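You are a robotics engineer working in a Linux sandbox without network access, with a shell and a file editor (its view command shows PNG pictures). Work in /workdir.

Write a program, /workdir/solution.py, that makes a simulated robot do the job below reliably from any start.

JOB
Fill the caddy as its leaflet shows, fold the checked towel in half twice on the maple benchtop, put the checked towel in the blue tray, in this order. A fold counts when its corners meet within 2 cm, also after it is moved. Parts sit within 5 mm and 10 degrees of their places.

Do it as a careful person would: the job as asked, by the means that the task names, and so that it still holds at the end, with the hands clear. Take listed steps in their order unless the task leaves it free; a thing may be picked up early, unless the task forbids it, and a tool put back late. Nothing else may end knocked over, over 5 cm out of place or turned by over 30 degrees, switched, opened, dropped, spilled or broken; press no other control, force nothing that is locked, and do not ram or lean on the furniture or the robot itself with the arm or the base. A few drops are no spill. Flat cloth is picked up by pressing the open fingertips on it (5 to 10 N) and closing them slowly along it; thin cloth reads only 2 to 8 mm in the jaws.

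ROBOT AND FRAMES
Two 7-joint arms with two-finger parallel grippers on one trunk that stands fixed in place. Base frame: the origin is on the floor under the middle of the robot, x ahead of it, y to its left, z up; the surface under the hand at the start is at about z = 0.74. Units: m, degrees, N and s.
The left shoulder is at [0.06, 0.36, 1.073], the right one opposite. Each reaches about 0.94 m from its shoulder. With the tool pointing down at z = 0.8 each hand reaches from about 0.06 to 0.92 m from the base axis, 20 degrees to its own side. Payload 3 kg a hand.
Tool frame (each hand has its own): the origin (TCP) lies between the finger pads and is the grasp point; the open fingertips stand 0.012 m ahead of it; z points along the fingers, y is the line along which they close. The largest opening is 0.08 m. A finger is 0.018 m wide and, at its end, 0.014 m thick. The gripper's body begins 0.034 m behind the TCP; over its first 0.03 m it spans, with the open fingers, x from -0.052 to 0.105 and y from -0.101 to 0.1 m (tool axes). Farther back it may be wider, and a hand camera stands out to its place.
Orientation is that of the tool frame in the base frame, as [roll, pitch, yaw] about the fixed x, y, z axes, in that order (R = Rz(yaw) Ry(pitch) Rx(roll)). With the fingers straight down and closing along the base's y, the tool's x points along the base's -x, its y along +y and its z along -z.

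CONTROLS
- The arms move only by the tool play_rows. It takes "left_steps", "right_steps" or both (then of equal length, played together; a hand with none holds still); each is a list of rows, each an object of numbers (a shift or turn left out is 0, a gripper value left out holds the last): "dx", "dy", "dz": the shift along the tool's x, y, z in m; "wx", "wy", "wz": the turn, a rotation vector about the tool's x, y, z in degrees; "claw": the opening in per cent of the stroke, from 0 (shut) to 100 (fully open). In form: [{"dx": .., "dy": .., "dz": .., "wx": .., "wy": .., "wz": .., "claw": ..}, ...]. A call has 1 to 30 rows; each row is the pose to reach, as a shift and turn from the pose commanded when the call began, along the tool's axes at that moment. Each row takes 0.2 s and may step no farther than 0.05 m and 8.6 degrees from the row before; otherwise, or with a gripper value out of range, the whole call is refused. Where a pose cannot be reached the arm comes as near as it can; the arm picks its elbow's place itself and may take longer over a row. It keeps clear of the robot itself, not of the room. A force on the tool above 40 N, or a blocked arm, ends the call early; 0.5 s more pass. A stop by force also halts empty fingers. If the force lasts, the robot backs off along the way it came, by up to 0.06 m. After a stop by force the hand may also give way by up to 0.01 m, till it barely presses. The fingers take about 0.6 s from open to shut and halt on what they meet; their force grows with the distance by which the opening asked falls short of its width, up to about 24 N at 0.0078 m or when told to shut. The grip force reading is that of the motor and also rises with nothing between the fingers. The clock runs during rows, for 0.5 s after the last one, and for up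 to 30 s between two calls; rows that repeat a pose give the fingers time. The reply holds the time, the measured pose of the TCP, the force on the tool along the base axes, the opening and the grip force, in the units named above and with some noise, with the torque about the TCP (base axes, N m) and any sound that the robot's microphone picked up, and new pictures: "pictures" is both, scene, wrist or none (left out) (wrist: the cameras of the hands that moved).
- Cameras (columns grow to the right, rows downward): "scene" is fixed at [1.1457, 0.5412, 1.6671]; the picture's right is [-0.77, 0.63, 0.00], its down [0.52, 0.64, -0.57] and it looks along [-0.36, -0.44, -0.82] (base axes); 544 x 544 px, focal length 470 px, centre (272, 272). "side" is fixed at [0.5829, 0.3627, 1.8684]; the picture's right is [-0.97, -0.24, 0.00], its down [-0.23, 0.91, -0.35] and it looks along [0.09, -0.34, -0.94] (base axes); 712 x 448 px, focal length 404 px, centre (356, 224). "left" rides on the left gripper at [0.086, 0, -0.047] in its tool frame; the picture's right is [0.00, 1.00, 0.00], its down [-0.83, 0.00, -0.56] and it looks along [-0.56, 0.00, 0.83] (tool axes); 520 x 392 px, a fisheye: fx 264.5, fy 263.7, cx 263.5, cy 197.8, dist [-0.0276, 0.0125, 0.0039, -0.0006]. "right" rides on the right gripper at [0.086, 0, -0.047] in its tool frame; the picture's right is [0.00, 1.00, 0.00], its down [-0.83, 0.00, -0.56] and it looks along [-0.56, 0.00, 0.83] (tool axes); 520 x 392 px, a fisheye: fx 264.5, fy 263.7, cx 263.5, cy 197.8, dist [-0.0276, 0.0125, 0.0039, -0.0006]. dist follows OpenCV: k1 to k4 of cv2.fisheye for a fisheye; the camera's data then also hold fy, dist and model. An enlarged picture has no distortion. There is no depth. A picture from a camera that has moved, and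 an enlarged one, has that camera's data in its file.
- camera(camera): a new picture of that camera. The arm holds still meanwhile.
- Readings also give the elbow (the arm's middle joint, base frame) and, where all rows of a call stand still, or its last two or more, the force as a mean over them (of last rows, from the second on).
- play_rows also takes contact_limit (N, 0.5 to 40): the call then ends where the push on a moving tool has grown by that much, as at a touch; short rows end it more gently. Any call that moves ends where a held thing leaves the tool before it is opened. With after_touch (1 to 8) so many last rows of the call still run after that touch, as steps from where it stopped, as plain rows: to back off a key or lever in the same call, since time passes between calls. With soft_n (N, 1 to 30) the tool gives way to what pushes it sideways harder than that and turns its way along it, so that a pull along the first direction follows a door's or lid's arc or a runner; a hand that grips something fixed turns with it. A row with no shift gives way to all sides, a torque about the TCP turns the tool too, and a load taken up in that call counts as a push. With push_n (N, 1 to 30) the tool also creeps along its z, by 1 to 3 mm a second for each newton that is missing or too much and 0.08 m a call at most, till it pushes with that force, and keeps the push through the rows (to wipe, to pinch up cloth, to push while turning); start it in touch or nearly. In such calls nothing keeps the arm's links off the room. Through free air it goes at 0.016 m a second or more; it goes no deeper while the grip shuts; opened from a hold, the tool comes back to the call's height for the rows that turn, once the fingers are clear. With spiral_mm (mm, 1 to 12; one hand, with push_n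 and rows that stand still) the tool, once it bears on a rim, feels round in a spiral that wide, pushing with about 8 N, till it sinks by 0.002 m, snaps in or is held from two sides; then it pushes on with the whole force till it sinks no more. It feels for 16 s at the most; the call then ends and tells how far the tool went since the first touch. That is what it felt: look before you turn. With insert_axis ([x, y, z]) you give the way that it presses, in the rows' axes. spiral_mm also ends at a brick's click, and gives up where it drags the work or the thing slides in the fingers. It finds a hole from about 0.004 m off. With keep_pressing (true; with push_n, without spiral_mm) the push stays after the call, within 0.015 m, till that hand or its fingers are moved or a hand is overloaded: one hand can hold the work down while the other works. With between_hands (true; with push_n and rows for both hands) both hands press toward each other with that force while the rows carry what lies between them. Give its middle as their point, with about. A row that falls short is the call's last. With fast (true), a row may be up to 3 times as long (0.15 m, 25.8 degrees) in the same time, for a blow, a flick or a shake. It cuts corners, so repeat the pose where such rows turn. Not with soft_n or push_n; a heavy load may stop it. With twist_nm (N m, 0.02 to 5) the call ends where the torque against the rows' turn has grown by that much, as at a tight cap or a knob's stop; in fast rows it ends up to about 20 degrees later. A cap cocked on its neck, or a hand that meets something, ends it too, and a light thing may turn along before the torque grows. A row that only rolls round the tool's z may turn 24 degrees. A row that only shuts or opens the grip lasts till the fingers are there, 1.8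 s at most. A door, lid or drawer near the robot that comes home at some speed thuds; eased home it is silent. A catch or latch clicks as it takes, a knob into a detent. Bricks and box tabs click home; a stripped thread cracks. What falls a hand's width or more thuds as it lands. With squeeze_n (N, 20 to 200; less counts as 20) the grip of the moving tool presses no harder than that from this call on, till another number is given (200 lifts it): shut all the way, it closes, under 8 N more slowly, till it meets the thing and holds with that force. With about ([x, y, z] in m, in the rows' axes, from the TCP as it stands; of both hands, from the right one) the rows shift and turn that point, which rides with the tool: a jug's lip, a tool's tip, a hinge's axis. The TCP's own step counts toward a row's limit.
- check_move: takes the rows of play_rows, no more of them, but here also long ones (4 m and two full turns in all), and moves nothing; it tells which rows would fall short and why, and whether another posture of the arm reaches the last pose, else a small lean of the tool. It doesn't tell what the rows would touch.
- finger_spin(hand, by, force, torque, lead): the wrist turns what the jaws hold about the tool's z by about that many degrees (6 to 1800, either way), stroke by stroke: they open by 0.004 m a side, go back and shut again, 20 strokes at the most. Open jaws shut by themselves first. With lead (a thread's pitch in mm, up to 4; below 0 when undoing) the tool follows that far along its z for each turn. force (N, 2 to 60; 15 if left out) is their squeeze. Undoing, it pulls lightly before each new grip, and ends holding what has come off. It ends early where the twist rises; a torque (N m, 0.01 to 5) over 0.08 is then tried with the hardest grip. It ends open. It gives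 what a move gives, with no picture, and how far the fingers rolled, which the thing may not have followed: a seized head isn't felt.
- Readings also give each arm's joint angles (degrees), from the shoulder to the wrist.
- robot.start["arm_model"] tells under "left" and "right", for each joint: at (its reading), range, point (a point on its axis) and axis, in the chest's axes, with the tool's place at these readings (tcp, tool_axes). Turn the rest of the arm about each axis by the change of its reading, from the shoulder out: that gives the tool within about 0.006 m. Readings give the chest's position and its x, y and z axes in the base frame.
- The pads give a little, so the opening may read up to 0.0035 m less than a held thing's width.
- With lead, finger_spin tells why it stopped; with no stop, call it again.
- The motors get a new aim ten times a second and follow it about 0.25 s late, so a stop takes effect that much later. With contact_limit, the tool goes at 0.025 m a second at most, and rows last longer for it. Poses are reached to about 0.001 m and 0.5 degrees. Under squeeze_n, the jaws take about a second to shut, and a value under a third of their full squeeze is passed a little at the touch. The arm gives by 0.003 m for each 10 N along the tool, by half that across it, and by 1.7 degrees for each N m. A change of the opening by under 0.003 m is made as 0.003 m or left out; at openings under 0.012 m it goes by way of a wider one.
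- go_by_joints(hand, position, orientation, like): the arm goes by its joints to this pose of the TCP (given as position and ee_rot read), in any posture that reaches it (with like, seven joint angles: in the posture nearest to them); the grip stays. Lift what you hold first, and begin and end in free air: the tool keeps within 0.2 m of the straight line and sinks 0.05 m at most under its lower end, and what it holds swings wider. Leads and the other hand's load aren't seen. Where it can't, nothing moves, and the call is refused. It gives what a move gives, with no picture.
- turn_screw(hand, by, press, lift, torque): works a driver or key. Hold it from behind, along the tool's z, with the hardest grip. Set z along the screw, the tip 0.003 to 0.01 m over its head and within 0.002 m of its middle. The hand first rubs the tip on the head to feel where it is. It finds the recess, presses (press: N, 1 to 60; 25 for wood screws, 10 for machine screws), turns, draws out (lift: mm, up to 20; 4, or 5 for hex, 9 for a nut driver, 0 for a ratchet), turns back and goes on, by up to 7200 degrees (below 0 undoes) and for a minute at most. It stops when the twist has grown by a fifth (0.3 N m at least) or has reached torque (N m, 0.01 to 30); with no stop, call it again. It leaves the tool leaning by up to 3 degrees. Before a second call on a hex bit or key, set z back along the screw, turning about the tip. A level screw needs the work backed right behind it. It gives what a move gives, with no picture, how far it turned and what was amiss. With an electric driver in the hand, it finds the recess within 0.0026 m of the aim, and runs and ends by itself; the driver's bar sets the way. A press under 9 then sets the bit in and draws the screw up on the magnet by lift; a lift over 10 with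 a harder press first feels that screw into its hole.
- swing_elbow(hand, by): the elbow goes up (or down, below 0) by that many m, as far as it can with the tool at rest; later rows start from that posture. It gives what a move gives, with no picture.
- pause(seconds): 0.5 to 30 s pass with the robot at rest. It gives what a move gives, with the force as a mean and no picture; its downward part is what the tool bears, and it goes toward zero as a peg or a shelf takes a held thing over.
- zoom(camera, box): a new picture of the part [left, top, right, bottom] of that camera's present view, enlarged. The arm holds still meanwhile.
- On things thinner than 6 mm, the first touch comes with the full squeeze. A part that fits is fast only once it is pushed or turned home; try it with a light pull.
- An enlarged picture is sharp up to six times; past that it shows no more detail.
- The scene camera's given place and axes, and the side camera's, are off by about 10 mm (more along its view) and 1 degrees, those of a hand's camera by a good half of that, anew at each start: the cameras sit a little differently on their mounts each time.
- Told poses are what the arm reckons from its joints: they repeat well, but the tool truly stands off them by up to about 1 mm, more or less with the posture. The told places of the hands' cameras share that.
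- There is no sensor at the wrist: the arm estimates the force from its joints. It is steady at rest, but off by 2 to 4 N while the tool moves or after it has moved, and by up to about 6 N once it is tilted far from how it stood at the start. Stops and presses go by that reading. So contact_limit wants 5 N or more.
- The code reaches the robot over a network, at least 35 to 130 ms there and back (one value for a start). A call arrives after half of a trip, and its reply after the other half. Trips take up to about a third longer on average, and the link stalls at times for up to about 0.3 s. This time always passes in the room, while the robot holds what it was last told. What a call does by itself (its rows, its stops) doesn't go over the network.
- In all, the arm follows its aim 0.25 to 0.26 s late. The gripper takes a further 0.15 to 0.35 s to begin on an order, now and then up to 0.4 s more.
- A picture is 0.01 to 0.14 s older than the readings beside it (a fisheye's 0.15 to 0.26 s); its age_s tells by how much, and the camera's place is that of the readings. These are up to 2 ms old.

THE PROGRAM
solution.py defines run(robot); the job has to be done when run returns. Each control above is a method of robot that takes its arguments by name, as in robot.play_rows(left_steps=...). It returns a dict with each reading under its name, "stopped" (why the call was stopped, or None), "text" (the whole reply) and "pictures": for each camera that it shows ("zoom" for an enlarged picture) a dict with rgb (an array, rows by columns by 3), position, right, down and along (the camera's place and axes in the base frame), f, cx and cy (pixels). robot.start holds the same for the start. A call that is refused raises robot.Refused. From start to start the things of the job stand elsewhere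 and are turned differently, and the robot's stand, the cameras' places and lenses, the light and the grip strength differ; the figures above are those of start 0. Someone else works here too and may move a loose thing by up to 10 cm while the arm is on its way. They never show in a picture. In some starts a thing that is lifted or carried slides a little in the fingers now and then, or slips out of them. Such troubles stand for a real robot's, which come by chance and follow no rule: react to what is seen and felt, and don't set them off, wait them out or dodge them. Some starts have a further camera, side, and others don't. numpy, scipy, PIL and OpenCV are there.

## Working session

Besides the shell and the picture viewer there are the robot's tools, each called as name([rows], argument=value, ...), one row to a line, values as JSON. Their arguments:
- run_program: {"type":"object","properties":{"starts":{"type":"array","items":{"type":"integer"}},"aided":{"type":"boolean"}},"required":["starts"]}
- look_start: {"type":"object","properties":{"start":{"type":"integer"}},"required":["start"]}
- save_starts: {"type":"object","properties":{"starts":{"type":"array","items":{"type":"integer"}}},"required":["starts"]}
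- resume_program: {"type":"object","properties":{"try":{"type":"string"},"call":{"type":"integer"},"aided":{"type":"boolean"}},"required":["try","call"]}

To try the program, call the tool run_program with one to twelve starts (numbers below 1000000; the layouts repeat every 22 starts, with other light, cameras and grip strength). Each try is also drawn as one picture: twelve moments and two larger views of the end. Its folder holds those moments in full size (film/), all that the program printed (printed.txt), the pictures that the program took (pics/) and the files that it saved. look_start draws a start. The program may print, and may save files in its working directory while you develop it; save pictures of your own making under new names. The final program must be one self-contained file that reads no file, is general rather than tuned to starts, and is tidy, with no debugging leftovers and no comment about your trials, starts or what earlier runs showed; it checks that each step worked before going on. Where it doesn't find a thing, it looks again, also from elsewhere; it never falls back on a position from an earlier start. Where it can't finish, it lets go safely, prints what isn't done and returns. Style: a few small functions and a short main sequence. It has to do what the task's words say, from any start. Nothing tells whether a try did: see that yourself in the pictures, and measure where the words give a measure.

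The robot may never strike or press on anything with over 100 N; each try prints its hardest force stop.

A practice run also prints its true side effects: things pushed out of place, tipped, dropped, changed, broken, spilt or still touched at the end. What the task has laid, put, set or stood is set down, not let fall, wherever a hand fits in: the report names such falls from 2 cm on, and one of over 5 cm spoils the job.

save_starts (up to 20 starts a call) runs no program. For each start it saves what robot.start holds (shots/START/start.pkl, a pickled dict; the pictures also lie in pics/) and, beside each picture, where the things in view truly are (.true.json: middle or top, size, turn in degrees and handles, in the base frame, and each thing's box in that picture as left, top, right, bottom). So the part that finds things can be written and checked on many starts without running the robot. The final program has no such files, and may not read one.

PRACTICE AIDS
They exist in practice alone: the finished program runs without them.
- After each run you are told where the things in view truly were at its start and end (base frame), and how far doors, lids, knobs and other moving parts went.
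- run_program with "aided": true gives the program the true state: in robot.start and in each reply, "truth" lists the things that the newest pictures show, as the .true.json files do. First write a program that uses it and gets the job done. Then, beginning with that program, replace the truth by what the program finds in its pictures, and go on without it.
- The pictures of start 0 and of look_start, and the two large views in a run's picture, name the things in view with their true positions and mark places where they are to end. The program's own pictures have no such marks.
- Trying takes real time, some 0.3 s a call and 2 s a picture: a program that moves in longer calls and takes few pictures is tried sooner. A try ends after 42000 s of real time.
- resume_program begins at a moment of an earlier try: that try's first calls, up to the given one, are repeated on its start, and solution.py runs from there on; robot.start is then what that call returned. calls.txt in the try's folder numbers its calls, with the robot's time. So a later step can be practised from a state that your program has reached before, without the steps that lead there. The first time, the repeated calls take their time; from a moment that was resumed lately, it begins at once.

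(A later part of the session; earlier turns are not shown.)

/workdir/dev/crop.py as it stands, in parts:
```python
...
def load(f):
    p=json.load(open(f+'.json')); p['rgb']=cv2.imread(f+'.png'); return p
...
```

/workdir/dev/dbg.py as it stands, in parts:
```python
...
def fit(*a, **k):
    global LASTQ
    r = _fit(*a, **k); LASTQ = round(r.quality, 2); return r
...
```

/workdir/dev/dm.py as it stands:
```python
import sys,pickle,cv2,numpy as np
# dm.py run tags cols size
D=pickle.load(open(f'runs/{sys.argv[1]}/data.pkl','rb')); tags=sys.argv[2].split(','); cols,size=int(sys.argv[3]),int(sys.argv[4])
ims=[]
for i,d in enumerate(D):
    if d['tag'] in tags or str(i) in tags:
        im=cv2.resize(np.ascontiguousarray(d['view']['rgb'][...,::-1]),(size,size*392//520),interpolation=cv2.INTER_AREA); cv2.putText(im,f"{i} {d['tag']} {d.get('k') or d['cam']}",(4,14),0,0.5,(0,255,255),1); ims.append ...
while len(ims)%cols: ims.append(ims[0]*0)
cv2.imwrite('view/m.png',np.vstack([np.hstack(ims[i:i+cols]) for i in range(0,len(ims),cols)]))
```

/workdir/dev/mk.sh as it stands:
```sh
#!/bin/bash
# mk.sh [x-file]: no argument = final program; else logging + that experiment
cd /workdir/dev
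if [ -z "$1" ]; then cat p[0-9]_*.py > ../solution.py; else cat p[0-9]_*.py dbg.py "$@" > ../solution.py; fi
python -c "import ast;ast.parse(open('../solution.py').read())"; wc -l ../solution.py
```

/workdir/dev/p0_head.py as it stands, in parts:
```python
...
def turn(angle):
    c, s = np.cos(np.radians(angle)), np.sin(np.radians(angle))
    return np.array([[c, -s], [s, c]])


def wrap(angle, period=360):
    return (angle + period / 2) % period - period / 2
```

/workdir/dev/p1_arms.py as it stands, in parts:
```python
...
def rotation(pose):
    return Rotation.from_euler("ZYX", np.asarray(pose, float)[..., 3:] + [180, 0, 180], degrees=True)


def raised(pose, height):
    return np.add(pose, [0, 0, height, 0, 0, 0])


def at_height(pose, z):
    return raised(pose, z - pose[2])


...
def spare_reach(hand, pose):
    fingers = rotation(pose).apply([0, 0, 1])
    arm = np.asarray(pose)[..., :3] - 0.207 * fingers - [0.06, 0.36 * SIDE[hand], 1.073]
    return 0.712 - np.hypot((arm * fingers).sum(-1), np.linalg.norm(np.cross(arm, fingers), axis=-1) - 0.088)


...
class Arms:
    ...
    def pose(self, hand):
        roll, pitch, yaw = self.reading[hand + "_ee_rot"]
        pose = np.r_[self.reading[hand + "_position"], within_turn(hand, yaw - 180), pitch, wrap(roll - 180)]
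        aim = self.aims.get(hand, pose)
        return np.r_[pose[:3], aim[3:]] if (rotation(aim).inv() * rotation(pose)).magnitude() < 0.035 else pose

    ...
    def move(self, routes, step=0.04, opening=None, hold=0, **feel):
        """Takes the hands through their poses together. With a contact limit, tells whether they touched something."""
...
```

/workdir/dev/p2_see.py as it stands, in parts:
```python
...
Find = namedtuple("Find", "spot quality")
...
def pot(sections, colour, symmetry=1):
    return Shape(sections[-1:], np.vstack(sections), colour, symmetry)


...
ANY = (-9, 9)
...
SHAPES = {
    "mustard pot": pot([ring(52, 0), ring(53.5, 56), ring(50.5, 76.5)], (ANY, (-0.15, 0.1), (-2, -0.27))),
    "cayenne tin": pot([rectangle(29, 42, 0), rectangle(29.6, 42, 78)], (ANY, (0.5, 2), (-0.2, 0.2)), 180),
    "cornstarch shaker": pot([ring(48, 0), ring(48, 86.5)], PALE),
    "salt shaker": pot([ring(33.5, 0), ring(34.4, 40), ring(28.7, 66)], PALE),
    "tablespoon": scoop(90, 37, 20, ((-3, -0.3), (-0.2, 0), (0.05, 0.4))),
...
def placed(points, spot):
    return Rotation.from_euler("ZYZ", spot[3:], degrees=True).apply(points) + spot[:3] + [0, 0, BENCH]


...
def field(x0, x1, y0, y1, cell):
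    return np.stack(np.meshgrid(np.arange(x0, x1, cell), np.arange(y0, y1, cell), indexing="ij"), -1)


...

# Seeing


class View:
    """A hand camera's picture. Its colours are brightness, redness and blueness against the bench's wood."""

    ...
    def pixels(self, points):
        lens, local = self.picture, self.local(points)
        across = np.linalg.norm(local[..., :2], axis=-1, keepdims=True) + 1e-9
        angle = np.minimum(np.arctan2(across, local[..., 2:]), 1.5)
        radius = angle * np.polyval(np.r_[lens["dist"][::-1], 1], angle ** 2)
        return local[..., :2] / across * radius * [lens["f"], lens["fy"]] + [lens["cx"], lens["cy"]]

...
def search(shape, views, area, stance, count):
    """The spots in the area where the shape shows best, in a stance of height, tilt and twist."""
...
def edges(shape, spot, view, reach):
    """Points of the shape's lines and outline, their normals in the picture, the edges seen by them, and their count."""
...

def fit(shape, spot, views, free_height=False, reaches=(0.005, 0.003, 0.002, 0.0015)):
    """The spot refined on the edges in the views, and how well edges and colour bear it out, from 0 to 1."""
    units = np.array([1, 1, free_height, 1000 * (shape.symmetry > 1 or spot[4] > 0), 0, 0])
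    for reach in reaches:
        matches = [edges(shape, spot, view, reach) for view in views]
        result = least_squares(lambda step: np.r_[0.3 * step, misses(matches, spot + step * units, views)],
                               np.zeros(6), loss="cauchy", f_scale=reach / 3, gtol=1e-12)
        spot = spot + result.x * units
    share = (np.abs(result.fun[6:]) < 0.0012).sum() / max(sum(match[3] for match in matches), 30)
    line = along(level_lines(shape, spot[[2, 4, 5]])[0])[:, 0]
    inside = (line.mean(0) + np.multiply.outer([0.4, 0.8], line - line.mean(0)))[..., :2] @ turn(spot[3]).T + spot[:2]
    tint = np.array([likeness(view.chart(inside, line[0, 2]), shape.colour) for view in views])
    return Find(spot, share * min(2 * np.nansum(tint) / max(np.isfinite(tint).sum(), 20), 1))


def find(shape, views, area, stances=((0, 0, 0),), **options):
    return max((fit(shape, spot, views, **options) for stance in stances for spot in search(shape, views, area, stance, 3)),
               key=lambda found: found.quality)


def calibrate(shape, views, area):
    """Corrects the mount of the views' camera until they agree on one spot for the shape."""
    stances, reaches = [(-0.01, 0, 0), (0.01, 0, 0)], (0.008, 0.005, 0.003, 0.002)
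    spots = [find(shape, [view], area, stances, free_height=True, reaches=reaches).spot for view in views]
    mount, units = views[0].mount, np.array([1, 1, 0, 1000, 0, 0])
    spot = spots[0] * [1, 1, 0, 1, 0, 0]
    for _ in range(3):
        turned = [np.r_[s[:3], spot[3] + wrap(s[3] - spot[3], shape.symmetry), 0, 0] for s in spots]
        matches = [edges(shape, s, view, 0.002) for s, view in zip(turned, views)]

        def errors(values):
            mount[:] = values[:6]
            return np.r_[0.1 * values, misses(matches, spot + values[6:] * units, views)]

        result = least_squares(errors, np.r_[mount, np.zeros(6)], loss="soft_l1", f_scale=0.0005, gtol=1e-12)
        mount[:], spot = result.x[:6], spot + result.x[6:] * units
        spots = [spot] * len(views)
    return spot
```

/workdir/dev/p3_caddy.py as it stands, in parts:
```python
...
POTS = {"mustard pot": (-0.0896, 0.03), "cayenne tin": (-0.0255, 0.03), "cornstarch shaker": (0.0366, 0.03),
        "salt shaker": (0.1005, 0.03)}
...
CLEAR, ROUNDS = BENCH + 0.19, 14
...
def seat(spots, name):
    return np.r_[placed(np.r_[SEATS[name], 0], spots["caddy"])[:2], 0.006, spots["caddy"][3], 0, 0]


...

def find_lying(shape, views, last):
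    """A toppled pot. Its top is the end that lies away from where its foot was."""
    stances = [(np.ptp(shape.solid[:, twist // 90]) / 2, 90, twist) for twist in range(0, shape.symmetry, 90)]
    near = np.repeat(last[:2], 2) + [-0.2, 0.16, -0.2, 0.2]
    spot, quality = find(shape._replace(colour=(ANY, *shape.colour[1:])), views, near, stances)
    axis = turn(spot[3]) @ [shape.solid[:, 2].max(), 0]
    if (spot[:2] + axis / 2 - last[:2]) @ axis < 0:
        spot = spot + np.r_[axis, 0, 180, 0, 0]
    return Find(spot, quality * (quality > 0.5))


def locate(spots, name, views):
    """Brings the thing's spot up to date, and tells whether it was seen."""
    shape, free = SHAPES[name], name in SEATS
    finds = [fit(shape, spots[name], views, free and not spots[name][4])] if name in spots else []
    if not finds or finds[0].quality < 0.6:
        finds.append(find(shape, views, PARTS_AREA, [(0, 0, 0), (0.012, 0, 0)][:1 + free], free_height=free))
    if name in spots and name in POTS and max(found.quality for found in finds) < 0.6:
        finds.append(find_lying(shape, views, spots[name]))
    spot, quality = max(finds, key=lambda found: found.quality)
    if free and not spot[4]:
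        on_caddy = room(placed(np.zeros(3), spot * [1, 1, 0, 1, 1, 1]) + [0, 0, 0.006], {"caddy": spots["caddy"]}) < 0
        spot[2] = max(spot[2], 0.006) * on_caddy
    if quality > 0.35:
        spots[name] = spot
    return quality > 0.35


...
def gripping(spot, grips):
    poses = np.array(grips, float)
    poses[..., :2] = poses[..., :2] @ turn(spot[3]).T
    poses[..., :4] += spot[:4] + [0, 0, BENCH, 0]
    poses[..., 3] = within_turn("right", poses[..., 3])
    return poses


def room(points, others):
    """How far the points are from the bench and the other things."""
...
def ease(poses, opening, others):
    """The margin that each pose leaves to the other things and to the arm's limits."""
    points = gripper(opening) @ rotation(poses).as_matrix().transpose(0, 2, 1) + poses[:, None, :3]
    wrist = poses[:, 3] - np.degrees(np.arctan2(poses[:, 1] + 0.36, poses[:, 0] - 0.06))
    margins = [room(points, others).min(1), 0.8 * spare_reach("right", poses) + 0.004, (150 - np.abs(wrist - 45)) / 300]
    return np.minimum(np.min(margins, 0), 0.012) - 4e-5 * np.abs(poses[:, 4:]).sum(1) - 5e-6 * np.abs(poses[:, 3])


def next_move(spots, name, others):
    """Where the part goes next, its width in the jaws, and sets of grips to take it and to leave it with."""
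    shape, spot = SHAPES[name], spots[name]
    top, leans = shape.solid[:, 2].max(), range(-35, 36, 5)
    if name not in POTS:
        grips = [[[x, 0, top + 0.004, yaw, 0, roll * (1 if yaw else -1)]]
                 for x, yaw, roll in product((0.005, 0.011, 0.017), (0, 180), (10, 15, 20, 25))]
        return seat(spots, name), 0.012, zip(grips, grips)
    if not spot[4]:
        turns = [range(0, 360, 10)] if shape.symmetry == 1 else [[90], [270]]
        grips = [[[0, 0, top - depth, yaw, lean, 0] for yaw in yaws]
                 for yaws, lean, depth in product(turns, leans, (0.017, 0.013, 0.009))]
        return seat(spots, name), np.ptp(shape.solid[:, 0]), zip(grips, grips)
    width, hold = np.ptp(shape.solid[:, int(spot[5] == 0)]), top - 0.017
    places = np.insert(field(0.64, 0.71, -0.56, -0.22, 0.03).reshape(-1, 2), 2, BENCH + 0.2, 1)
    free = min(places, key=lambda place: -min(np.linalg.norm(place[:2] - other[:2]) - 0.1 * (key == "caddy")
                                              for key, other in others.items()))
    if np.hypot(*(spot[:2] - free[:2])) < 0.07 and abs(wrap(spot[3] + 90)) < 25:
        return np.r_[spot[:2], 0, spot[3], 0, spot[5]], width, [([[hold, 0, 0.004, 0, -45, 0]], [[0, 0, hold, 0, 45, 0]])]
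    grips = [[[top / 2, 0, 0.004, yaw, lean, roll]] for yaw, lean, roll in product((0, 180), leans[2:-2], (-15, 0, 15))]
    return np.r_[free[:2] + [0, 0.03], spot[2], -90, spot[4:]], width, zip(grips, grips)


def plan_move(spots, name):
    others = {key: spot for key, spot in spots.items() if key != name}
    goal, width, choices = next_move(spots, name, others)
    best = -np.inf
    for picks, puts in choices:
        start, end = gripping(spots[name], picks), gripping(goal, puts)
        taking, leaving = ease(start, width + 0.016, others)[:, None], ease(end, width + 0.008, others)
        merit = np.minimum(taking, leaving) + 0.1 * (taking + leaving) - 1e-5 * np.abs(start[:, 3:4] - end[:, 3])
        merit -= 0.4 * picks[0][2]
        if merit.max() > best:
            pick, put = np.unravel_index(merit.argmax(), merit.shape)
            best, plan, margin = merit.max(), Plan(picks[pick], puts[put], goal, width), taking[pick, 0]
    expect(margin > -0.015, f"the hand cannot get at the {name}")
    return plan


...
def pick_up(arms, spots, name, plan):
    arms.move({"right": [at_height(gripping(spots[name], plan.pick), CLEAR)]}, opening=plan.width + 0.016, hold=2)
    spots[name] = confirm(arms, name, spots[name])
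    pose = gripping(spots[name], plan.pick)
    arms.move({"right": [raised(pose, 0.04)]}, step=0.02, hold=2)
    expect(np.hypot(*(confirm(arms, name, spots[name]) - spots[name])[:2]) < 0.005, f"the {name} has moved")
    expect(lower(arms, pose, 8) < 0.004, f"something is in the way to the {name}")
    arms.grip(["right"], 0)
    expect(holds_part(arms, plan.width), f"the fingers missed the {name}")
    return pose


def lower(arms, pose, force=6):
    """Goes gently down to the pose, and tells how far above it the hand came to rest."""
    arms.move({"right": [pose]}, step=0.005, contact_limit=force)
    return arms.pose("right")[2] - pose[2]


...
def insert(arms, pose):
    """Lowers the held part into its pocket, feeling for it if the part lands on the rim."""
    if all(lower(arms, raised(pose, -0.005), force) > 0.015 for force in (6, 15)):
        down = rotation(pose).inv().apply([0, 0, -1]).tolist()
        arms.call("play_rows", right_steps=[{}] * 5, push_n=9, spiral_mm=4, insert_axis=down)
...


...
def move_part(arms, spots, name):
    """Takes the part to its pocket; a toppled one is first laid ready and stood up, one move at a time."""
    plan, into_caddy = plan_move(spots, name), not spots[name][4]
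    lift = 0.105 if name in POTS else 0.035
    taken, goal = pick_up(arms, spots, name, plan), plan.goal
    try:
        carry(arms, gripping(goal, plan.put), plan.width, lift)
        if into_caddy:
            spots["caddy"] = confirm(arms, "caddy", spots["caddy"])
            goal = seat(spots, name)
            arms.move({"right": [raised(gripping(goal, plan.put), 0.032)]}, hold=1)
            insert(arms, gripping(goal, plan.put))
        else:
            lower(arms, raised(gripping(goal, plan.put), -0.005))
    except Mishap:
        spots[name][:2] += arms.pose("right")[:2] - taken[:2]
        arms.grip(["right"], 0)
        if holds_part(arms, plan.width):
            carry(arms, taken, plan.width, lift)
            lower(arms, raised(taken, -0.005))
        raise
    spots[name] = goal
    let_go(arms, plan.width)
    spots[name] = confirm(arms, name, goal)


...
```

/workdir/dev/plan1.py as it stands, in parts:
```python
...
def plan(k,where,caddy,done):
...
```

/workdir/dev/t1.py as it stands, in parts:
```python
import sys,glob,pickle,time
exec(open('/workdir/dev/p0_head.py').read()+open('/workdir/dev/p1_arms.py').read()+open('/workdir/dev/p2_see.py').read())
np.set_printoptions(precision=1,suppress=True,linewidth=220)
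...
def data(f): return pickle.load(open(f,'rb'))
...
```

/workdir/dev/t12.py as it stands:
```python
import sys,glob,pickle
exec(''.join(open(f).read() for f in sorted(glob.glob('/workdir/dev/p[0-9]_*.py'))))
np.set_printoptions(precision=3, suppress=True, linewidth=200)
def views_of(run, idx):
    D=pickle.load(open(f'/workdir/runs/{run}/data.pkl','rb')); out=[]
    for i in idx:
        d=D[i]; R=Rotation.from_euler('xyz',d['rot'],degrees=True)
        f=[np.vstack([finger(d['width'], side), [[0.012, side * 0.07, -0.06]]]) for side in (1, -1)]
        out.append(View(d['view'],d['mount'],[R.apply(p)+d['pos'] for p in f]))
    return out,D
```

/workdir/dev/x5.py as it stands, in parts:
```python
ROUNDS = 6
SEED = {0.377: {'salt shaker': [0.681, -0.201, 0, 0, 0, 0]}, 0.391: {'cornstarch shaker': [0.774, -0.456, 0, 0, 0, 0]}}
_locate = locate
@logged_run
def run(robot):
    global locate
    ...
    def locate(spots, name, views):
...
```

resume_program(try="042_start19", call=72, aided=true)

```text
start 19: the program ran to its end; ended at 312 s after 79 calls; force stops 0; side effects: none; picture: runs/057_start19/film.png
truly, at the start (base frame, m): seasoning caddy middle [0.85, -0.266, 0.753], turned -93.0 degrees; wholegrain mustard pot middle [0.712, -0.295, 0.778], turned -80.0 degrees; cayenne tin middle [0.715, -0.047, 0.779], turned -79.0 degrees; cornstarch shaker middle [0.774, -0.456, 0.783], turned -119.0 degrees; small salt shaker middle [0.722, -0.211, 0.774], turned -109.0 degrees; tablespoon scoop middle [0.595, -0.321, 0.75], turned -104.0 degrees; teaspoon scoop middle [0.583, -0.145, 0.748], turned -92.0 degrees; checked towel middle [0.767, 0.066, 0.745], its own corners [[0.588, 0.21, 0.744], [0.809, 0.107, 0.763], [0.916,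 -0.11, 0.741], [0.9, 0.207, 0.741]], 65% lying open; maple benchtop top [0.93, 0.0, 0.74], turned -90.0 degrees; linen tray top [0.731, 0.391, 0.744], turned -117.0 degrees; blue tray middle [0.731, 0.391, 0.75], turned -117.0 degrees
truly, at the end (base frame, m): seasoning caddy middle [0.85, -0.266, 0.753], turned -93.0 degrees; wholegrain mustard pot middle [0.885, -0.179, 0.784], turned -73.0 degrees; cayenne tin middle [0.882, -0.242, 0.785], turned -93.0 degrees; cornstarch shaker middle [0.68, -0.548, 0.764], turned -23.0 degrees; small salt shaker middle [0.722, -0.211, 0.774], turned -109.0 degrees; tablespoon scoop middle [0.595, -0.321, 0.75], turned -104.0 degrees; teaspoon scoop middle [0.583, -0.145, 0.748], turned -92.0 degrees; checked towel middle [0.767, 0.066, 0.745], its own corners [[0.588, 0.21, 0.744], [0.809, 0.107, 0.763], [0.916, -0.11, 0.741], [0.9, 0.207, 0.741]], 65% lying open; maple benchtop top [0.93, 0.0, 0.74], turned -90.0 degrees; linen tray top [0.731, 0.391, 0.744], turned -117.0 degrees; blue tray middle [0.731, 0.391, 0.75], turned -117.0 degrees
Looking again: stopped in row 13 (right hand): the held thing left the tool; the commanded pose is now the measured one.
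Looking again: the caddy or the cornstarch shaker was not seen.
Looking again: the caddy or the cornstarch shaker was not seen.
Looking again: the caddy or the cornstarch shaker was not seen.
Looking again: the cornstarch shaker is not where it should be.
Looking again: the cornstarch shaker is not where it should be.
FAILED not in the caddy: cornstarch shaker, salt shaker, tablespoon, teaspoon
real 203 sim 312.1
```

```bash
cd /workdir; cat runs/057_start19/note.txt | grep -v -E 'locate (must|cay|salt|t|caddy)|overlook' | sed 's/  */ /g' | cut -c1-200; python dev/dm.py 057_start19 4,5,6,7,8,9,22,27 4 390
```

```text
 locate cornstarch shaker True [ 0.751 -0.451 0.024 168.728 90. 0. ] 0.76 err [0.6, 0.1, -0.1] -0.3 90
 plan_move cornstarch shaker [ 0.708 -0.443 0.768 -11.272 0. 0. ] [ 0.67 -0.573 0.768 90. 0. 0. ]
13 look 4 right ['confirm', 'pick_up']
 confirm cornstarch shaker 0.54 [-2.8 0.9 0. -0.7] err [-2.1, 1.5, -0.1] 0.0 90
15 look 5 right ['confirm', 'pick_up']
 confirm cornstarch shaker 0.7 [1.4 0. 0. 0.7] err [-0.9, 1.0, -0.1] -0.3 90
 lower 0.2 0.0641
19 173.5 ['carry', 'move_part'] stopped in row 13 (right hand): the held thing left the tool; the commanded pose is now the measured one 
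 locate cornstarch shaker False [ 0.717 -0.566 0.024 168.037 90. 0. ] 0.11 err [-5.4, -9.1, -0.1] 0.0 90
 locate cornstarch shaker False [ 0.717 -0.566 0.024 168.037 90. 0. ] 0.1 err [-5.4, -9.1, -0.1] 0.0 90
 locate cornstarch shaker False [ 0.717 -0.566 0.024 168.037 90. 0. ] 0.1 err [-5.4, -9.1, -0.1] 0.0 90
 locate cornstarch shaker True [ 0.727 -0.708 0.024 -0.202 90. 0. ] 0.0 err [90.0, -160.1, -0.1] -0.2 90
 plan_move cornstarch shaker [ 0.77 -0.708 0.768 -0.202 5. 0. ] [ 0.67 -0.573 0.768 -90. 5. 0. ]
65 look 22 right ['confirm', 'pick_up']
 !! confirm the cornstarch shaker is not where it should be
 locate cornstarch shaker True [ 0.745 -0.709 0.024 0.861 90. 0. ] 0.0 err [107.8, -160.0, -0.1] -0.1 90
 plan_move cornstarch shaker [ 0.788 -0.708 0.768 0.861 10. 0. ] [ 0.67 -0.573 0.768 -90. 10. 0. ]
77 look 27 right ['confirm', 'pick_up']
 !! confirm the cornstarch shaker is not where it should be
```

View /workdir/view/m.png

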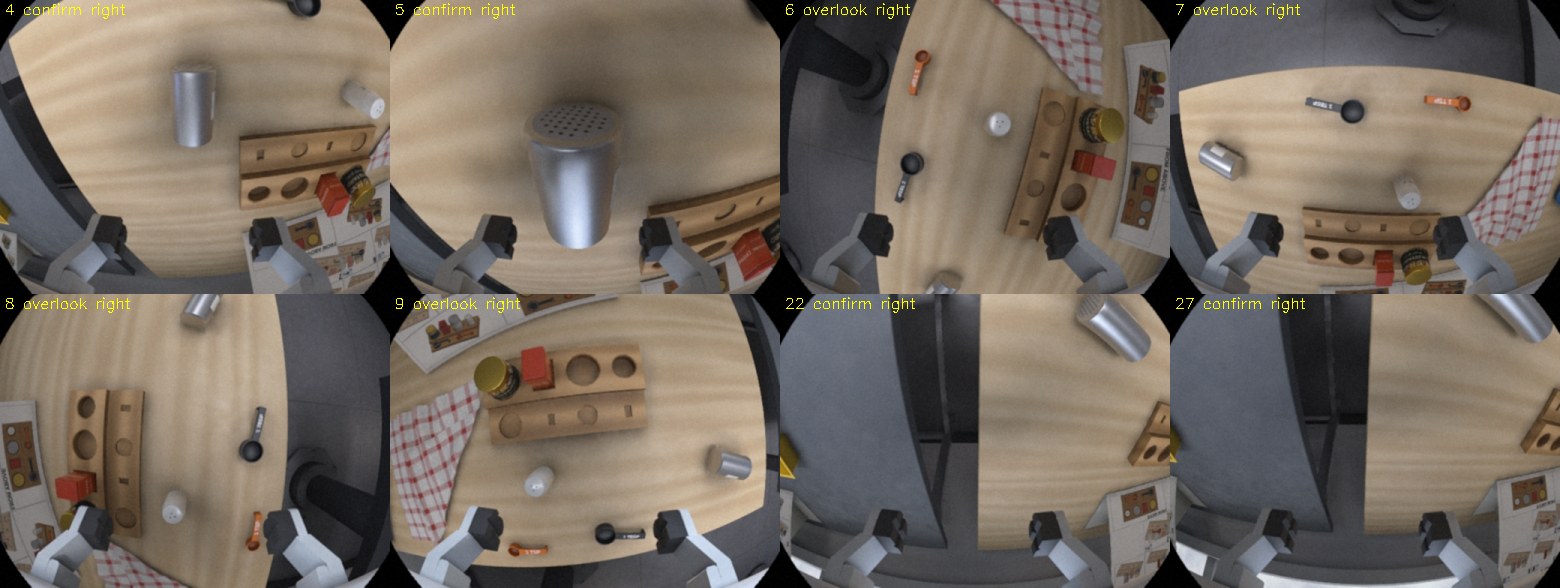

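```bash
cd /workdir; python - <<'E'
s=open('dev/p3_caddy.py').read()
a=s.index('def find_lying('); b=s.index('def locate(')
s=s[:a]+'''def find_lying(shape, views, last):
    """A toppled pot. Its top is the end that lies away from where it stood, or the way it pointed if it lay before."""
    stances = [(np.ptp(shape.solid[:, twist // 90]) / 2, 90, twist) for twist in range(0, shape.symmetry, 90)]
    near = np.clip(np.repeat(last[:2], 2) + [-0.2, 0.2, -0.2, 0.2], [0.53, 0.7, -0.69, -0.5], [0.8, 0.97, 0, 0.2])
    spot, quality = find(shape._replace(colour=(ANY, *shape.colour[1:])), views, near, stances)
    axis = turn(spot[3]) @ [shape.solid[:, 2].max(), 0]
    if axis @ (turn(last[3])[:, 0] if last[4] else spot[:2] + axis / 2 - last[:2]) < 0:
        spot = spot + np.r_[axis, 0, 180, 0, 0]
    return Find(spot, quality * (quality > 0.45))


'''+s[b:]
a=s.index('def next_move('); b=s.index('def plan_move(')
s=s[:a]+'''def next_move(spots, name, others):
    """Where the part goes next, its width in the jaws, and sets of grips to take it and to leave it with."""
    shape, spot = SHAPES[name], spots[name]
    top = shape.solid[:, 2].max()
    if spot[4]:
        return rescue(shape, spot, others)
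    if name in POTS:
        turns, width = [range(0, 360, 10)] if shape.symmetry == 1 else [[90], [270]], np.ptp(shape.solid[:, 0])
        grips = [[[0, 0, top - depth, yaw, lean, 0] for yaw in yaws]
                 for yaws, lean, depth in product(turns, range(-35, 36, 5), (0.017, 0.013, 0.009))]
    else:
        grips, width = [[[x, 0, top + 0.004, yaw, 0, roll * (1 if yaw else -1)]]
                        for x, yaw, roll in product((0.005, 0.011, 0.017), (0, 180), (10, 15, 20, 25))], 0.012
    return seat(spots, name), width, zip(grips, grips)


def rescue(shape, spot, others):
    """The move for a toppled pot: it is stood up where it lies or, without room for that, laid ready elsewhere."""
    top, width = shape.solid[:, 2].max(), np.ptp(shape.solid[:, int(spot[5] == 0)])
    pick, put = [[top - 0.017, 0, 0.004, 0, -45, 0]], [[0, 0, top - 0.017, 0, 45, 0]]

    def upright(lying):
        return np.r_[lying[:2], 0, lying[3] + lying[5], 0, 0]

    def freedom(lying):
        poses = np.vstack([gripping(lying, pick), gripping(lying * [1, 1, 0, 1, 0, 0], put)])
        return min(ease(poses, width + 0.016, others).min(), room(placed(shape.solid, lying), others).min())

    if abs(wrap(spot[3] + 90, 180)) < 30 and freedom(spot) > 0.004:
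        return upright(spot), width, [(pick, np.subtract(put, [0, 0, 0, spot[5], 0, 0]))]
    places = [np.r_[place, spot[2], heading, spot[4:]]
              for place, heading in product(field(0.62, 0.72, -0.5, -0.15, 0.03).reshape(-1, 2), (-90, 90))]
    goal = max(places, key=lambda place: freedom(place) - 0.01 * np.hypot(*(place - spot)[:2]))
    grips = [[[top / 2, 0, 0.004, yaw, lean, roll]] for yaw, lean, roll in product((0, 180), range(-25, 26, 5), (-15, 0, 15))]
    return goal, width, zip(grips, grips)


'''+s[b:]
s=s.replace('''    lift = 0.105 if name in POTS else 0.035
''','''    lift = 0.105 if name in POTS and np.hypot(*(plan.goal - spots[name])[:2]) > 0.01 else 0.035
''')
s=s.replace('spots[name][:2] += arms.pose("right")[:2] - taken[:2]','spots[name] = spots[name] + (arms.pose("right") - taken) * [1, 1, 0, 1, 0, 0]')
open('dev/p3_caddy.py','w').write(s)
E
python - <<'E'
exec(open('dev/t12.py').read())
import time
for k in (6,10,14,18,23):
    V,D=views_of('057_start19',range(k,k+4))
    t=time.time(); print(k,find_lying(SHAPES['cornstarch shaker'],V,np.array([0.717,-0.566,0.024,250,90,0])), round(time.time()-t,1))
spots={'caddy':np.array([.85,-.266,0,267,0,0.]),'mustard pot':np.array([.885,-.179,.006,0,0,0]),'cayenne tin':np.array([.882,-.242,.006,87,0,0]),'salt shaker':np.array([.722,-.211,0,0,0,0]),'tablespoon':np.array([.595,-.321,0,256,0,0]),'teaspoon':np.array([.582,-.145,0,268,0,0])}
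for s in ([0.751,-0.451,0.024,168.7,90,0],[0.697,-0.508,0.024,247,90,0],[.7,-.35,.024,10,90,0]):
    spots['cornstarch shaker']=np.array(s)
    for i in range(2):
        t=time.time();p=plan_move(spots,'cornstarch shaker'); print(gripping(spots['cornstarch shaker'],p.pick),gripping(p.goal,p.put),p.goal,round(time.time()-t,1)); spots['cornstarch shaker']=p.goal
E
```

```text
6 Find(spot=array([  0.695,  -0.516,   0.024, 247.099,  90.   ,   0.   ]), quality=np.float64(0.45045045045045046)) 0.9
10 Find(spot=array([  0.686,  -0.538,   0.024, 248.17 ,  90.   ,   0.   ]), quality=np.float64(0.0)) 0.6
14 Find(spot=array([  0.694,  -0.518,   0.024, 247.45 ,  90.   ,   0.   ]), quality=np.float64(0.4791666666666667)) 0.6
18 Find(spot=array([  0.696,  -0.513,   0.024, 246.841,  90.   ,   0.   ]), quality=np.float64(0.4836795252225519)) 0.5
23 Find(spot=array([  0.688,  -0.531,   0.024, 247.865,  90.   ,   0.   ]), quality=np.float64(0.0)) 0.6
[  0.709  -0.443   0.768 -11.3     0.      0.   ] [ 0.71  -0.483  0.768 90.     0.     0.   ] [  0.71   -0.44    0.024 -90.     90.      0.   ] 0.2
[  0.71   -0.509   0.768 -90.    -45.      0.   ] [  0.71   -0.44    0.809 -90.     45.      0.   ] [  0.71  -0.44   0.   -90.     0.     0.  ] 0.0
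[   0.67    -0.572    0.768 -113.     -45.       0.   ] [   0.697   -0.508    0.809 -113.      45.       0.   ] [  0.697  -0.508   0.    247.      0.      0.   ] 0.0
[ 0.697 -0.508  0.809 57.    20.     0.   ] [ 0.878 -0.304  0.816 57.    20.     0.   ] [  0.878  -0.304   0.006 267.      0.      0.   ] 0.3
[ 0.743 -0.342  0.768 10.     0.     0.   ] [  0.68   -0.393   0.768 -90.      0.      0.   ] [  0.68   -0.35    0.024 -90.     90.      0.   ] 0.2
[  0.68   -0.419   0.768 -90.    -45.      0.   ] [  0.68   -0.35    0.809 -90.     45.      0.   ] [  0.68  -0.35   0.   -90.     0.     0.  ] 0.0
```

```bash
cd /workdir; python - <<'E'
exec(open('dev/t12.py').read())
sh=SHAPES['cornstarch shaker']; sh2=sh._replace(colour=(ANY,*sh.colour[1:]))
ims=[]
for k in (6,10,14,18,23):
    V,D=views_of('057_start19',range(k,k+4))
    r=fit(sh2,np.array([0.697,-0.508,0.024,247,90,0]),V); print(k,r)
    for s in search(sh2,V,(.53,.92,-.69,-.36),(0.024,90,0),3):
        f=fit(sh2,s,V,reaches=(0.012,0.008,0.005,0.003,0.002,0.0015)); print('   ',placed(np.array([0,0,.043]),s)[:2],s[3],placed(np.array([0,0,.043]),f.spot)[:2],round(f.quality,2))
    if k in(6,18):
      for v,d in zip(V,D[k:k+4]):
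        im=cv2.resize(cv2.copyMakeBorder(np.ascontiguousarray(d['view']['rgb'][...,::-1]),60,60,60,60,0),None,fx=3,fy=3)
        pts,n,seen,cnt=edges(sh,r.spot,v,0.0015)
        for p in seen: cv2.circle(im,tuple(((p+60.5)*3).astype(int)),1,(0,0,255),-1)
        c=np.clip(v.pixels(placed(np.array([0,0,.043]),r.spot)),0,[519,391]).astype(int)*3
        ims.append(im[c[1]:c[1]+360,c[0]:c[0]+360])
cv2.imwrite('view/m.png',np.vstack([np.hstack(ims[:4]),np.hstack(ims[4:])]))
E
```

```text
6 Find(spot=array([  0.698,  -0.508,   0.024, 247.63 ,  90.   ,   0.   ]), quality=np.float64(0.5433526011560693))
    [ 0.676 -0.564] 248.0 [ 0.681 -0.55 ] 0.54
    [ 0.675 -0.565] 72.0 [ 0.68 -0.55] 0.53
    [ 0.674 -0.56 ] 56.0 [ 0.68 -0.55] 0.57
10 Find(spot=array([  0.698,  -0.508,   0.024, 247.834,  90.   ,   0.   ]), quality=np.float64(0.5601851851851852))
    [ 0.673 -0.569] 72.0 [ 0.681 -0.551] 0.6
    [ 0.674 -0.568] 248.0 [ 0.681 -0.551] 0.62
    [ 0.68  -0.573] 88.0 [ 0.669 -0.579] 0.38
14 Find(spot=array([  0.697,  -0.508,   0.024, 247.703,  90.   ,   0.   ]), quality=np.float64(0.7291666666666666))
    [ 0.676 -0.558] 248.0 [ 0.681 -0.548] 0.73
    [ 0.675 -0.559] 72.0 [ 0.681 -0.549] 0.73
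    [ 0.674 -0.554] 56.0 [ 0.681 -0.549] 0.72
18 Find(spot=array([  0.699,  -0.505,   0.024, 247.146,  90.   ,   0.   ]), quality=np.float64(0.49142857142857144))
    [ 0.676 -0.562] 248.0 [ 0.68  -0.549] 0.44
    [ 0.675 -0.565] 72.0 [ 0.68 -0.55] 0.48
    [ 0.674 -0.56 ] 56.0 [ 0.68 -0.55] 0.45
23 Find(spot=array([  0.7  ,  -0.504,   0.024, 246.993,  90.   ,   0.   ]), quality=np.float64(0.5329512893982808))
    [ 0.676 -0.564] 248.0 [ 0.68 -0.55] 0.49
    [ 0.675 -0.565] 72.0 [ 0.68 -0.55] 0.5
    [ 0.672 -0.562] 56.0 [ 0.67  -0.574] 0.38
```

View /workdir/view/m.png

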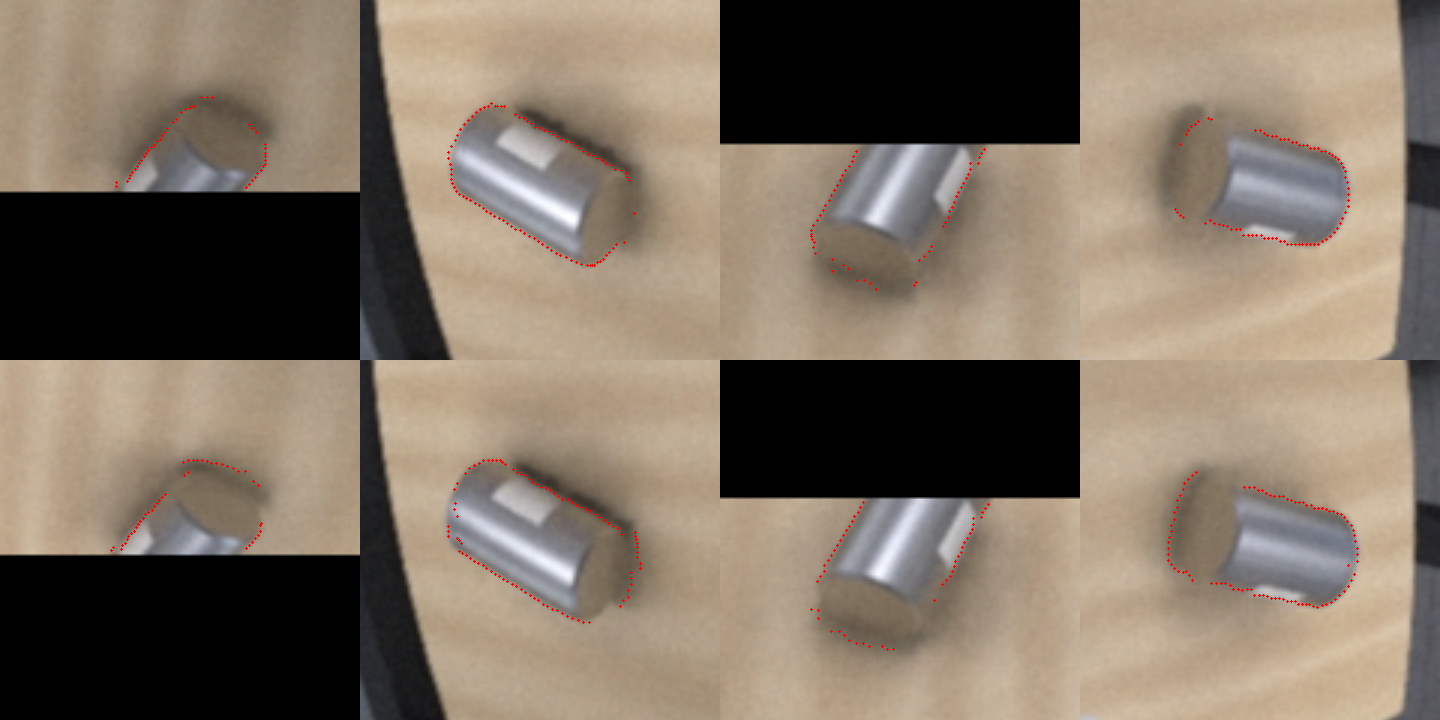

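```bash
cd /workdir; python - <<'E'
s=open('dev/p3_caddy.py').read()
s=s.replace('''    spot, quality = find(shape._replace(colour=(ANY, *shape.colour[1:])), views, near, stances)
''','''    spot, quality = find(shape._replace(colour=(ANY, *shape.colour[1:])), views, near, stances, reaches=WIDE)
''').replace('quality * (quality > 0.45)','quality * (quality > 0.42)')
s=s.replace('lower(arms, raised(gripping(goal, plan.put), -0.005))\n    except','lower(arms, raised(gripping(goal, plan.put), -0.012))\n    except')
open('dev/p3_caddy.py','w').write(s)
s=open('dev/p2_see.py').read()
s=s.replace('''def fit(shape, spot, views, free_height=False, reaches=(0.005, 0.003, 0.002, 0.0015)):''','''def fit(shape, spot, views, free_height=False, reaches=WIDE[2:]):''')
s=s.replace('''# Seeing

''','''# Seeing

WIDE = (0.012, 0.008, 0.005, 0.003, 0.002, 0.0015)  # how far from a shape's lines edges are sought, round by round

''')
s=s.replace('stances, reaches = [(-0.01, 0, 0), (0.01, 0, 0)], (0.008, 0.005, 0.003, 0.002)','stances = [(-0.01, 0, 0), (0.01, 0, 0)]').replace('free_height=True, reaches=reaches).spot','free_height=True, reaches=WIDE[1:-1]).spot')
open('dev/p2_see.py','w').write(s)
E
dev/mk.sh x5.py
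```

```text
997 ../solution.py
```

resume_program(try="042_start19", call=72, aided=true)

```text
start 19: the program ran to its end; ended at 311 s after 83 calls; force stops 0; side effects: none; picture: runs/058_start19/film.png
truly, at the start (base frame, m): seasoning caddy middle [0.85, -0.266, 0.753], turned -93.0 degrees; wholegrain mustard pot middle [0.712, -0.295, 0.778], turned -80.0 degrees; cayenne tin middle [0.715, -0.047, 0.779], turned -79.0 degrees; cornstarch shaker middle [0.774, -0.456, 0.783], turned -119.0 degrees; small salt shaker middle [0.722, -0.211, 0.774], turned -109.0 degrees; tablespoon scoop middle [0.595, -0.321, 0.75], turned -104.0 degrees; teaspoon scoop middle [0.583, -0.145, 0.748], turned -92.0 degrees; checked towel middle [0.767, 0.066, 0.745], its own corners [[0.588, 0.21, 0.744], [0.809, 0.107, 0.763], [0.916, -0.11, 0.741], [0.9, 0.207, 0.741]], 65% lying open; maple benchtop top [0.93, 0.0, 0.74], turned -90.0 degrees; linen tray top [0.731, 0.391, 0.744], turned -117.0 degrees; blue tray middle [0.731, 0.391, 0.75], turned -117.0 degrees
truly, at the end (base frame, m): seasoning caddy middle [0.85, -0.266, 0.753], turned -93.0 degrees; wholegrain mustard pot middle [0.885, -0.179, 0.784], turned -73.0 degrees; cayenne tin middle [0.882, -0.242, 0.785], turned -93.0 degrees; cornstarch shaker middle [0.708, -0.481, 0.764], turned 0.0 degrees; small salt shaker middle [0.722, -0.211, 0.774], turned -109.0 degrees; tablespoon scoop middle [0.595, -0.321, 0.75], turned -104.0 degrees; teaspoon scoop middle [0.583, -0.145, 0.748], turned -92.0 degrees; checked towel middle [0.767, 0.066, 0.745], its own corners [[0.588, 0.21, 0.744], [0.809, 0.107, 0.763], [0.916, -0.11, 0.741], [0.9, 0.207, 0.741]], 65% lying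 open; maple benchtop top [0.93, 0.0, 0.74], turned -90.0 degrees; linen tray top [0.731, 0.391, 0.744], turned -117.0 degrees; blue tray middle [0.731, 0.391, 0.75], turned -117.0 degrees; seasoning leaflet middle [1.093, -0.174, 0.873], turned -82.0 degrees
Looking again: the right hand fell short.
Looking again: the right hand fell short.
Looking again: the right hand fell short.
Looking again: the right hand fell short.
Looking again: the right hand fell short.
FAILED not in the caddy: cornstarch shaker, salt shaker, tablespoon, teaspoon
real 196 sim 310.9
```

```bash
cd /workdir; cat runs/058_start19/note.txt | grep -v -E 'locate (must|cay|salt|t|caddy)|overlook' | sed 's/  */ /g' | cut -c1-200 | head -20; cat dev/kin.py | head -60; sed -n 28,38p runs/058_start19/calls.txt
```

```text
 locate cornstarch shaker True [ 0.75 -0.452 0.024 168.57 90. 0. ] 0.76 err [0.2, 0.0, -0.1] -0.4 90
 plan_move cornstarch shaker [ 0.708 -0.443 0.768 -11.43 0. 0. ] [ 0.71 -0.483 0.768 90. 0. 0. ]
13 look 4 right ['confirm', 'pick_up']
 confirm cornstarch shaker 0.46 [-2.2 0.9 0. -0.8] err [-1.9, 1.5, -0.1] -0.2 90
15 look 5 right ['confirm', 'pick_up']
 confirm cornstarch shaker 0.65 [0.9 0.3 0. 1.1] err [-1.2, 1.0, -0.1] -0.1 90
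 lower -0.2 0.0641
20 177.7 ['lower', 'move_part'] stopped in row 10 (right hand): the force on the tool changed by as much as was asked; the commanded pose now 
 lower 11.9 0.0475
23 look 6 right ['confirm', 'move_part']
 confirm cornstarch shaker 0.56 [-3. 1.1 0. 0.4] err [-0.7, -0.9, -0.1] 0.4 90
 locate cornstarch shaker True [ 0.708 -0.437 0.024 -89.471 90. 0. ] 0.74 err [0.4, 0.8, -0.1] -0.5 90
 plan_move cornstarch shaker [ 0.709 -0.507 0.768 -89.471 -45. 0. ] [ 0.708 -0.437 0.809 -89.471 45. 0. ]
 locate cornstarch shaker True [ 0.709 -0.432 0.024 -89.483 90. 0. ] 0.64 err [0.9, 6.2, -0.1] -0.5 90
 plan_move cornstarch shaker [ 0.709 -0.501 0.768 -89.483 -45. 0. ] [ 0.709 -0.432 0.809 -89.483 45. 0. ]
 locate cornstarch shaker True [ 0.708 -0.437 0.024 -89.481 90. 0. ] 0.72 err [0.1, 0.5, -0.1] -0.5 90
 plan_move cornstarch shaker [ 0.708 -0.507 0.768 -89.481 -45. 0. ] [ 0.708 -0.437 0.809 -89.481 45. 0. ]
 locate cornstarch shaker True [ 0.708 -0.438 0.024 -89.38 90. 0. ] 0.78 err [0.4, 0.5, -0.1] -0.4 90
 plan_move cornstarch shaker [ 0.709 -0.507 0.768 -89.38 -45. 0. ] [ 0.708 -0.438 0.809 -89.38 45. 0. ]
 locate cornstarch shaker True [ 0.708 -0.437 0.024 -89.484 90. 0. ] 0.76 err [0.3, 0.8, -0.1] -0.5 90
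import numpy as np, pickle
from scipy.spatial.transform import Rotation as Rot
from scipy.optimize import least_squares
S=pickle.load(open('/workdir/shots/0/start.pkl','rb'))
def fk(h,q,links=False):
    m=S['arm_model'][h]; R=np.eye(3); t=np.zeros(3); pts=[]
    for a,p,q0,qi in zip(m['axis'],m['point'],m['at'],q):
        pts.append(R@p+t+S['chest position'])
        Ri=Rot.from_rotvec(np.array(a)/np.linalg.norm(a)*np.radians(qi-q0)).as_matrix()
        t=t+R@(np.array(p)-Ri@p); R=R@Ri
    out=R@m['tcp']+t+S['chest position'], R@np.array(m['tool_axes']).T
    return out+(pts,) if links else out
def tool(yaw=0,tilt=0):
    return Rot.from_euler('ZY',[yaw,180-tilt],degrees=True).as_matrix()
def ik(h,p,R,q0=None):
    m=S['arm_model'][h]; lo,hi=np.array(m['range']).T
    q0=np.array(m['at'] if q0 is None else q0,float)
    def res(q):
        P,Q=fk(h,q); return np.r_[(P-p)*1000,Rot.from_matrix(Q@R.T).as_rotvec()*300,(q-q0)*0.002]
    s=least_squares(res,q0,bounds=(lo,hi)); return s.x,np.linalg.norm(s.fun[:6])
if __name__=='__main__':
    print(tool(0,30).round(2))
    for tilt in (0,10,15,20,25,30,35,40):
        row=[]
        for z in (0.752,0.82,0.92):
          for y in (-0.36,-0.2,-0.1,0):
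            lo,hi=0.6,1.1
            for _ in range(8):
                x=(lo+hi)/2; q,e=ik('right',np.array([x,y,z]),tool(0,tilt))
                if e<1 and q[3]>35: lo=x
                else: hi=x
            row.append(round(lo,3))
        print(tilt,row)
28 50.5 s camera
29 52.7 s play_rows
30 54.6 s play_rows
31 54.7 s camera
32 56.1 s play_rows
33 56.2 s camera
34 59.0 s play_rows
35 59.1 s camera
36 61.5 s play_rows
37 61.6 s camera
38 63.6 s play_rows
```

```bash
cd /workdir; python - <<'E'
exec(open('dev/t12.py').read())
sys.path.insert(0,'dev'); import kin
print(kin.S['arm_model']['right']['range'])
D=pickle.load(open('runs/058_start19/data.pkl','rb'))
for i in (6,10,11): print(D[i]['reading']['right_joint angles'],D[i]['pos'],D[i]['rot'])
def follow(poses,q=(0,0,0,125,0,58,0)):
    q=np.array(q,float); a=np.array([.5,-.45,1.03,0,0,0])
    for b in poses:
        b=np.array(b,float)
        for s in np.linspace(0,1,15)[1:]:
            p=a+(b-a)*s; q,e=kin.ik('right',p[:3],rotation(p).as_matrix(),q)
        print(b,q.round(0),round(e,1),round(spare_reach('right',b),3),ease(b[None],0.06,{})); a=b
follow([[.709,-.507,.93,-90,-45,0],[.709,-.507,.768,-90,-45,0],[.709,-.437,.84,-90,45,0]])
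follow([[.65,-.45,.93,-90,-45,0],[.65,-.45,.768,-90,-45,0],[.65,-.38,.84,-90,45,0]])
follow([[.709,-.35,.93,90,-45,0],[.709,-.35,.768,90,-45,0],[.709,-.42,.84,90,45,0]])
E
```

```text
[[-164.0, 164.0], [-99.0, 99.0], [-164.0, 164.0], [6.0, 174.0], [-164.0, 164.0], [-33.0, 179.0], [-209.0, 119.0]]
[-32.7, 30.9, 25.0, 99.8, -15.4, 53.1, -91.4] [0.71, -0.4841, 0.9299] [179.8, 0.3, -90.1]
[-24.3, 23.8, 31.8, 112.9, -50.5, 24.3, -125.1] [0.7401, -0.2806, 0.9801] [179.7, -30.0, -10.0]
[2.3, 25.7, 5.4, 98.7, 32.0, 61.3, 70.2] [0.6991, -0.2005, 0.9804] [179.9, -30.1, 100.0]
[  0.709  -0.507   0.93  -90.    -45.      0.   ] [-19.  41.  -6.  83.  44.  83.  49.] 0.0 0.083 [0.01]
[  0.709  -0.507   0.768 -90.    -45.      0.   ] [-20.  57.  -4.  78.  47.  73.  42.] 0.0 0.069 [0.01]
[  0.709  -0.437   0.84  -90.     45.      0.   ] [ 48.  58. -53. 102.  -2.  43. 101.] 0.0 0.142 [0.01]
[  0.65  -0.45   0.93 -90.   -45.     0.  ] [-15.  28.  -6. 104.  46.  75.  46.] 0.0 0.161 [0.01]
[  0.65   -0.45    0.768 -90.    -45.      0.   ] [-16.  46.  -4. 100.  51.  65.  36.] 0.0 0.145 [0.01]
[  0.65  -0.38   0.84 -90.    45.     0.  ] [ 60.  52. -55. 114.  -4.  42. 107.] 0.0 0.19 [0.01]
[  0.709  -0.35    0.93   90.    -45.      0.   ] [ 12.  33.  -1.  96. -47.  70. -54.] 0.0 0.131 [0.01]
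[  0.709  -0.35    0.768  90.    -45.      0.   ] [ 12.  51.  -2.  91. -50.  61. -44.] 0.0 0.114 [0.01]
[ 0.709 -0.42   0.84  90.    45.     0.   ] [ -52.   56.   46.   94.    7.   56. -112.] 0.0 0.113 [0.01]
```

```bash
cd /workdir; python - <<'E'
s=open('dev/p3_caddy.py').read()
s=s.replace('''    arms.move({"right": [at_height(gripping(spots[name], plan.pick), CLEAR)]}, opening=plan.width + 0.016, hold=2)
''','''    hover = at_height(gripping(spots[name], plan.pick), CLEAR)
    halfway = (arms.pose("right") + hover) / 2 * [1, 1, 1, 1, 0, 0]
    arms.move({"right": [halfway, hover]}, opening=plan.width + 0.016, hold=2)
''')
open('dev/p3_caddy.py','w').write(s)
s=open('dev/x5.py').read()
s=s.replace("SEED = {","SEED = {").replace("[0.774, -0.456, 0, 0, 0, 0]","[0.708, -0.437, 0.024, -90, 90, 0]")
open('dev/x5.py','w').write(s)
E
dev/mk.sh x5.py; grep -n '' runs/058_start19/calls.txt | sed -n '95,98p'
```

```text
999 ../solution.py
95:95 181.8 s camera
96:96 188.2 s play_rows
97:97 188.3 s camera
98:98 191.9 s play_rows
```

resume_program(try="058_start19", call=95, aided=true)

```text
start 19: the program ran to its end; ended at 384 s after 97 calls; force stops 0; side effects: none; picture: runs/059_start19/film.png
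truly, at the start (base frame, m): seasoning caddy middle [0.85, -0.266, 0.753], turned -93.0 degrees; wholegrain mustard pot middle [0.712, -0.295, 0.778], turned -80.0 degrees; cayenne tin middle [0.715, -0.047, 0.779], turned -79.0 degrees; cornstarch shaker middle [0.774, -0.456, 0.783], turned -119.0 degrees; small salt shaker middle [0.722, -0.211, 0.774], turned -109.0 degrees; tablespoon scoop middle [0.595, -0.321, 0.75], turned -104.0 degrees; teaspoon scoop middle [0.583, -0.145, 0.748], turned -92.0 degrees; checked towel middle [0.767, 0.066, 0.745], its own corners [[0.588, 0.21, 0.744], [0.809, 0.107, 0.763], [0.916, -0.11, 0.741], [0.9, 0.207, 0.741]], 65% lying open; maple benchtop top [0.93, 0.0, 0.74], turned -90.0 degrees; linen tray top [0.731, 0.391, 0.744], turned -117.0 degrees; blue tray middle [0.731, 0.391, 0.75], turned -117.0 degrees
truly, at the end (base frame, m): seasoning caddy middle [0.85, -0.266, 0.753], turned -93.0 degrees; wholegrain mustard pot middle [0.885, -0.179, 0.784], turned -73.0 degrees; cayenne tin middle [0.882, -0.242, 0.785], turned -93.0 degrees; cornstarch shaker middle [0.879, -0.303, 0.789], turned -15.0 degrees; small salt shaker middle [0.873, -0.367, 0.78], turned -108.0 degrees; tablespoon scoop middle [0.814, -0.199, 0.756], turned -93.0 degrees; teaspoon scoop middle [0.808, -0.326, 0.754], turned -93.0 degrees; checked towel middle [0.767, 0.066, 0.745], its own corners [[0.588, 0.21, 0.744], [0.809, 0.107, 0.763], [0.916, -0.11, 0.741], [0.9, 0.207, 0.741]], 65% lying open; maple benchtop top [0.93, 0.0, 0.74], turned -90.0 degrees; linen tray top [0.731, 0.391, 0.744], turned -117.0 degrees; blue tray middle [0.731, 0.391, 0.75], turned -117.0 degrees
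real 277 sim 383.7
```

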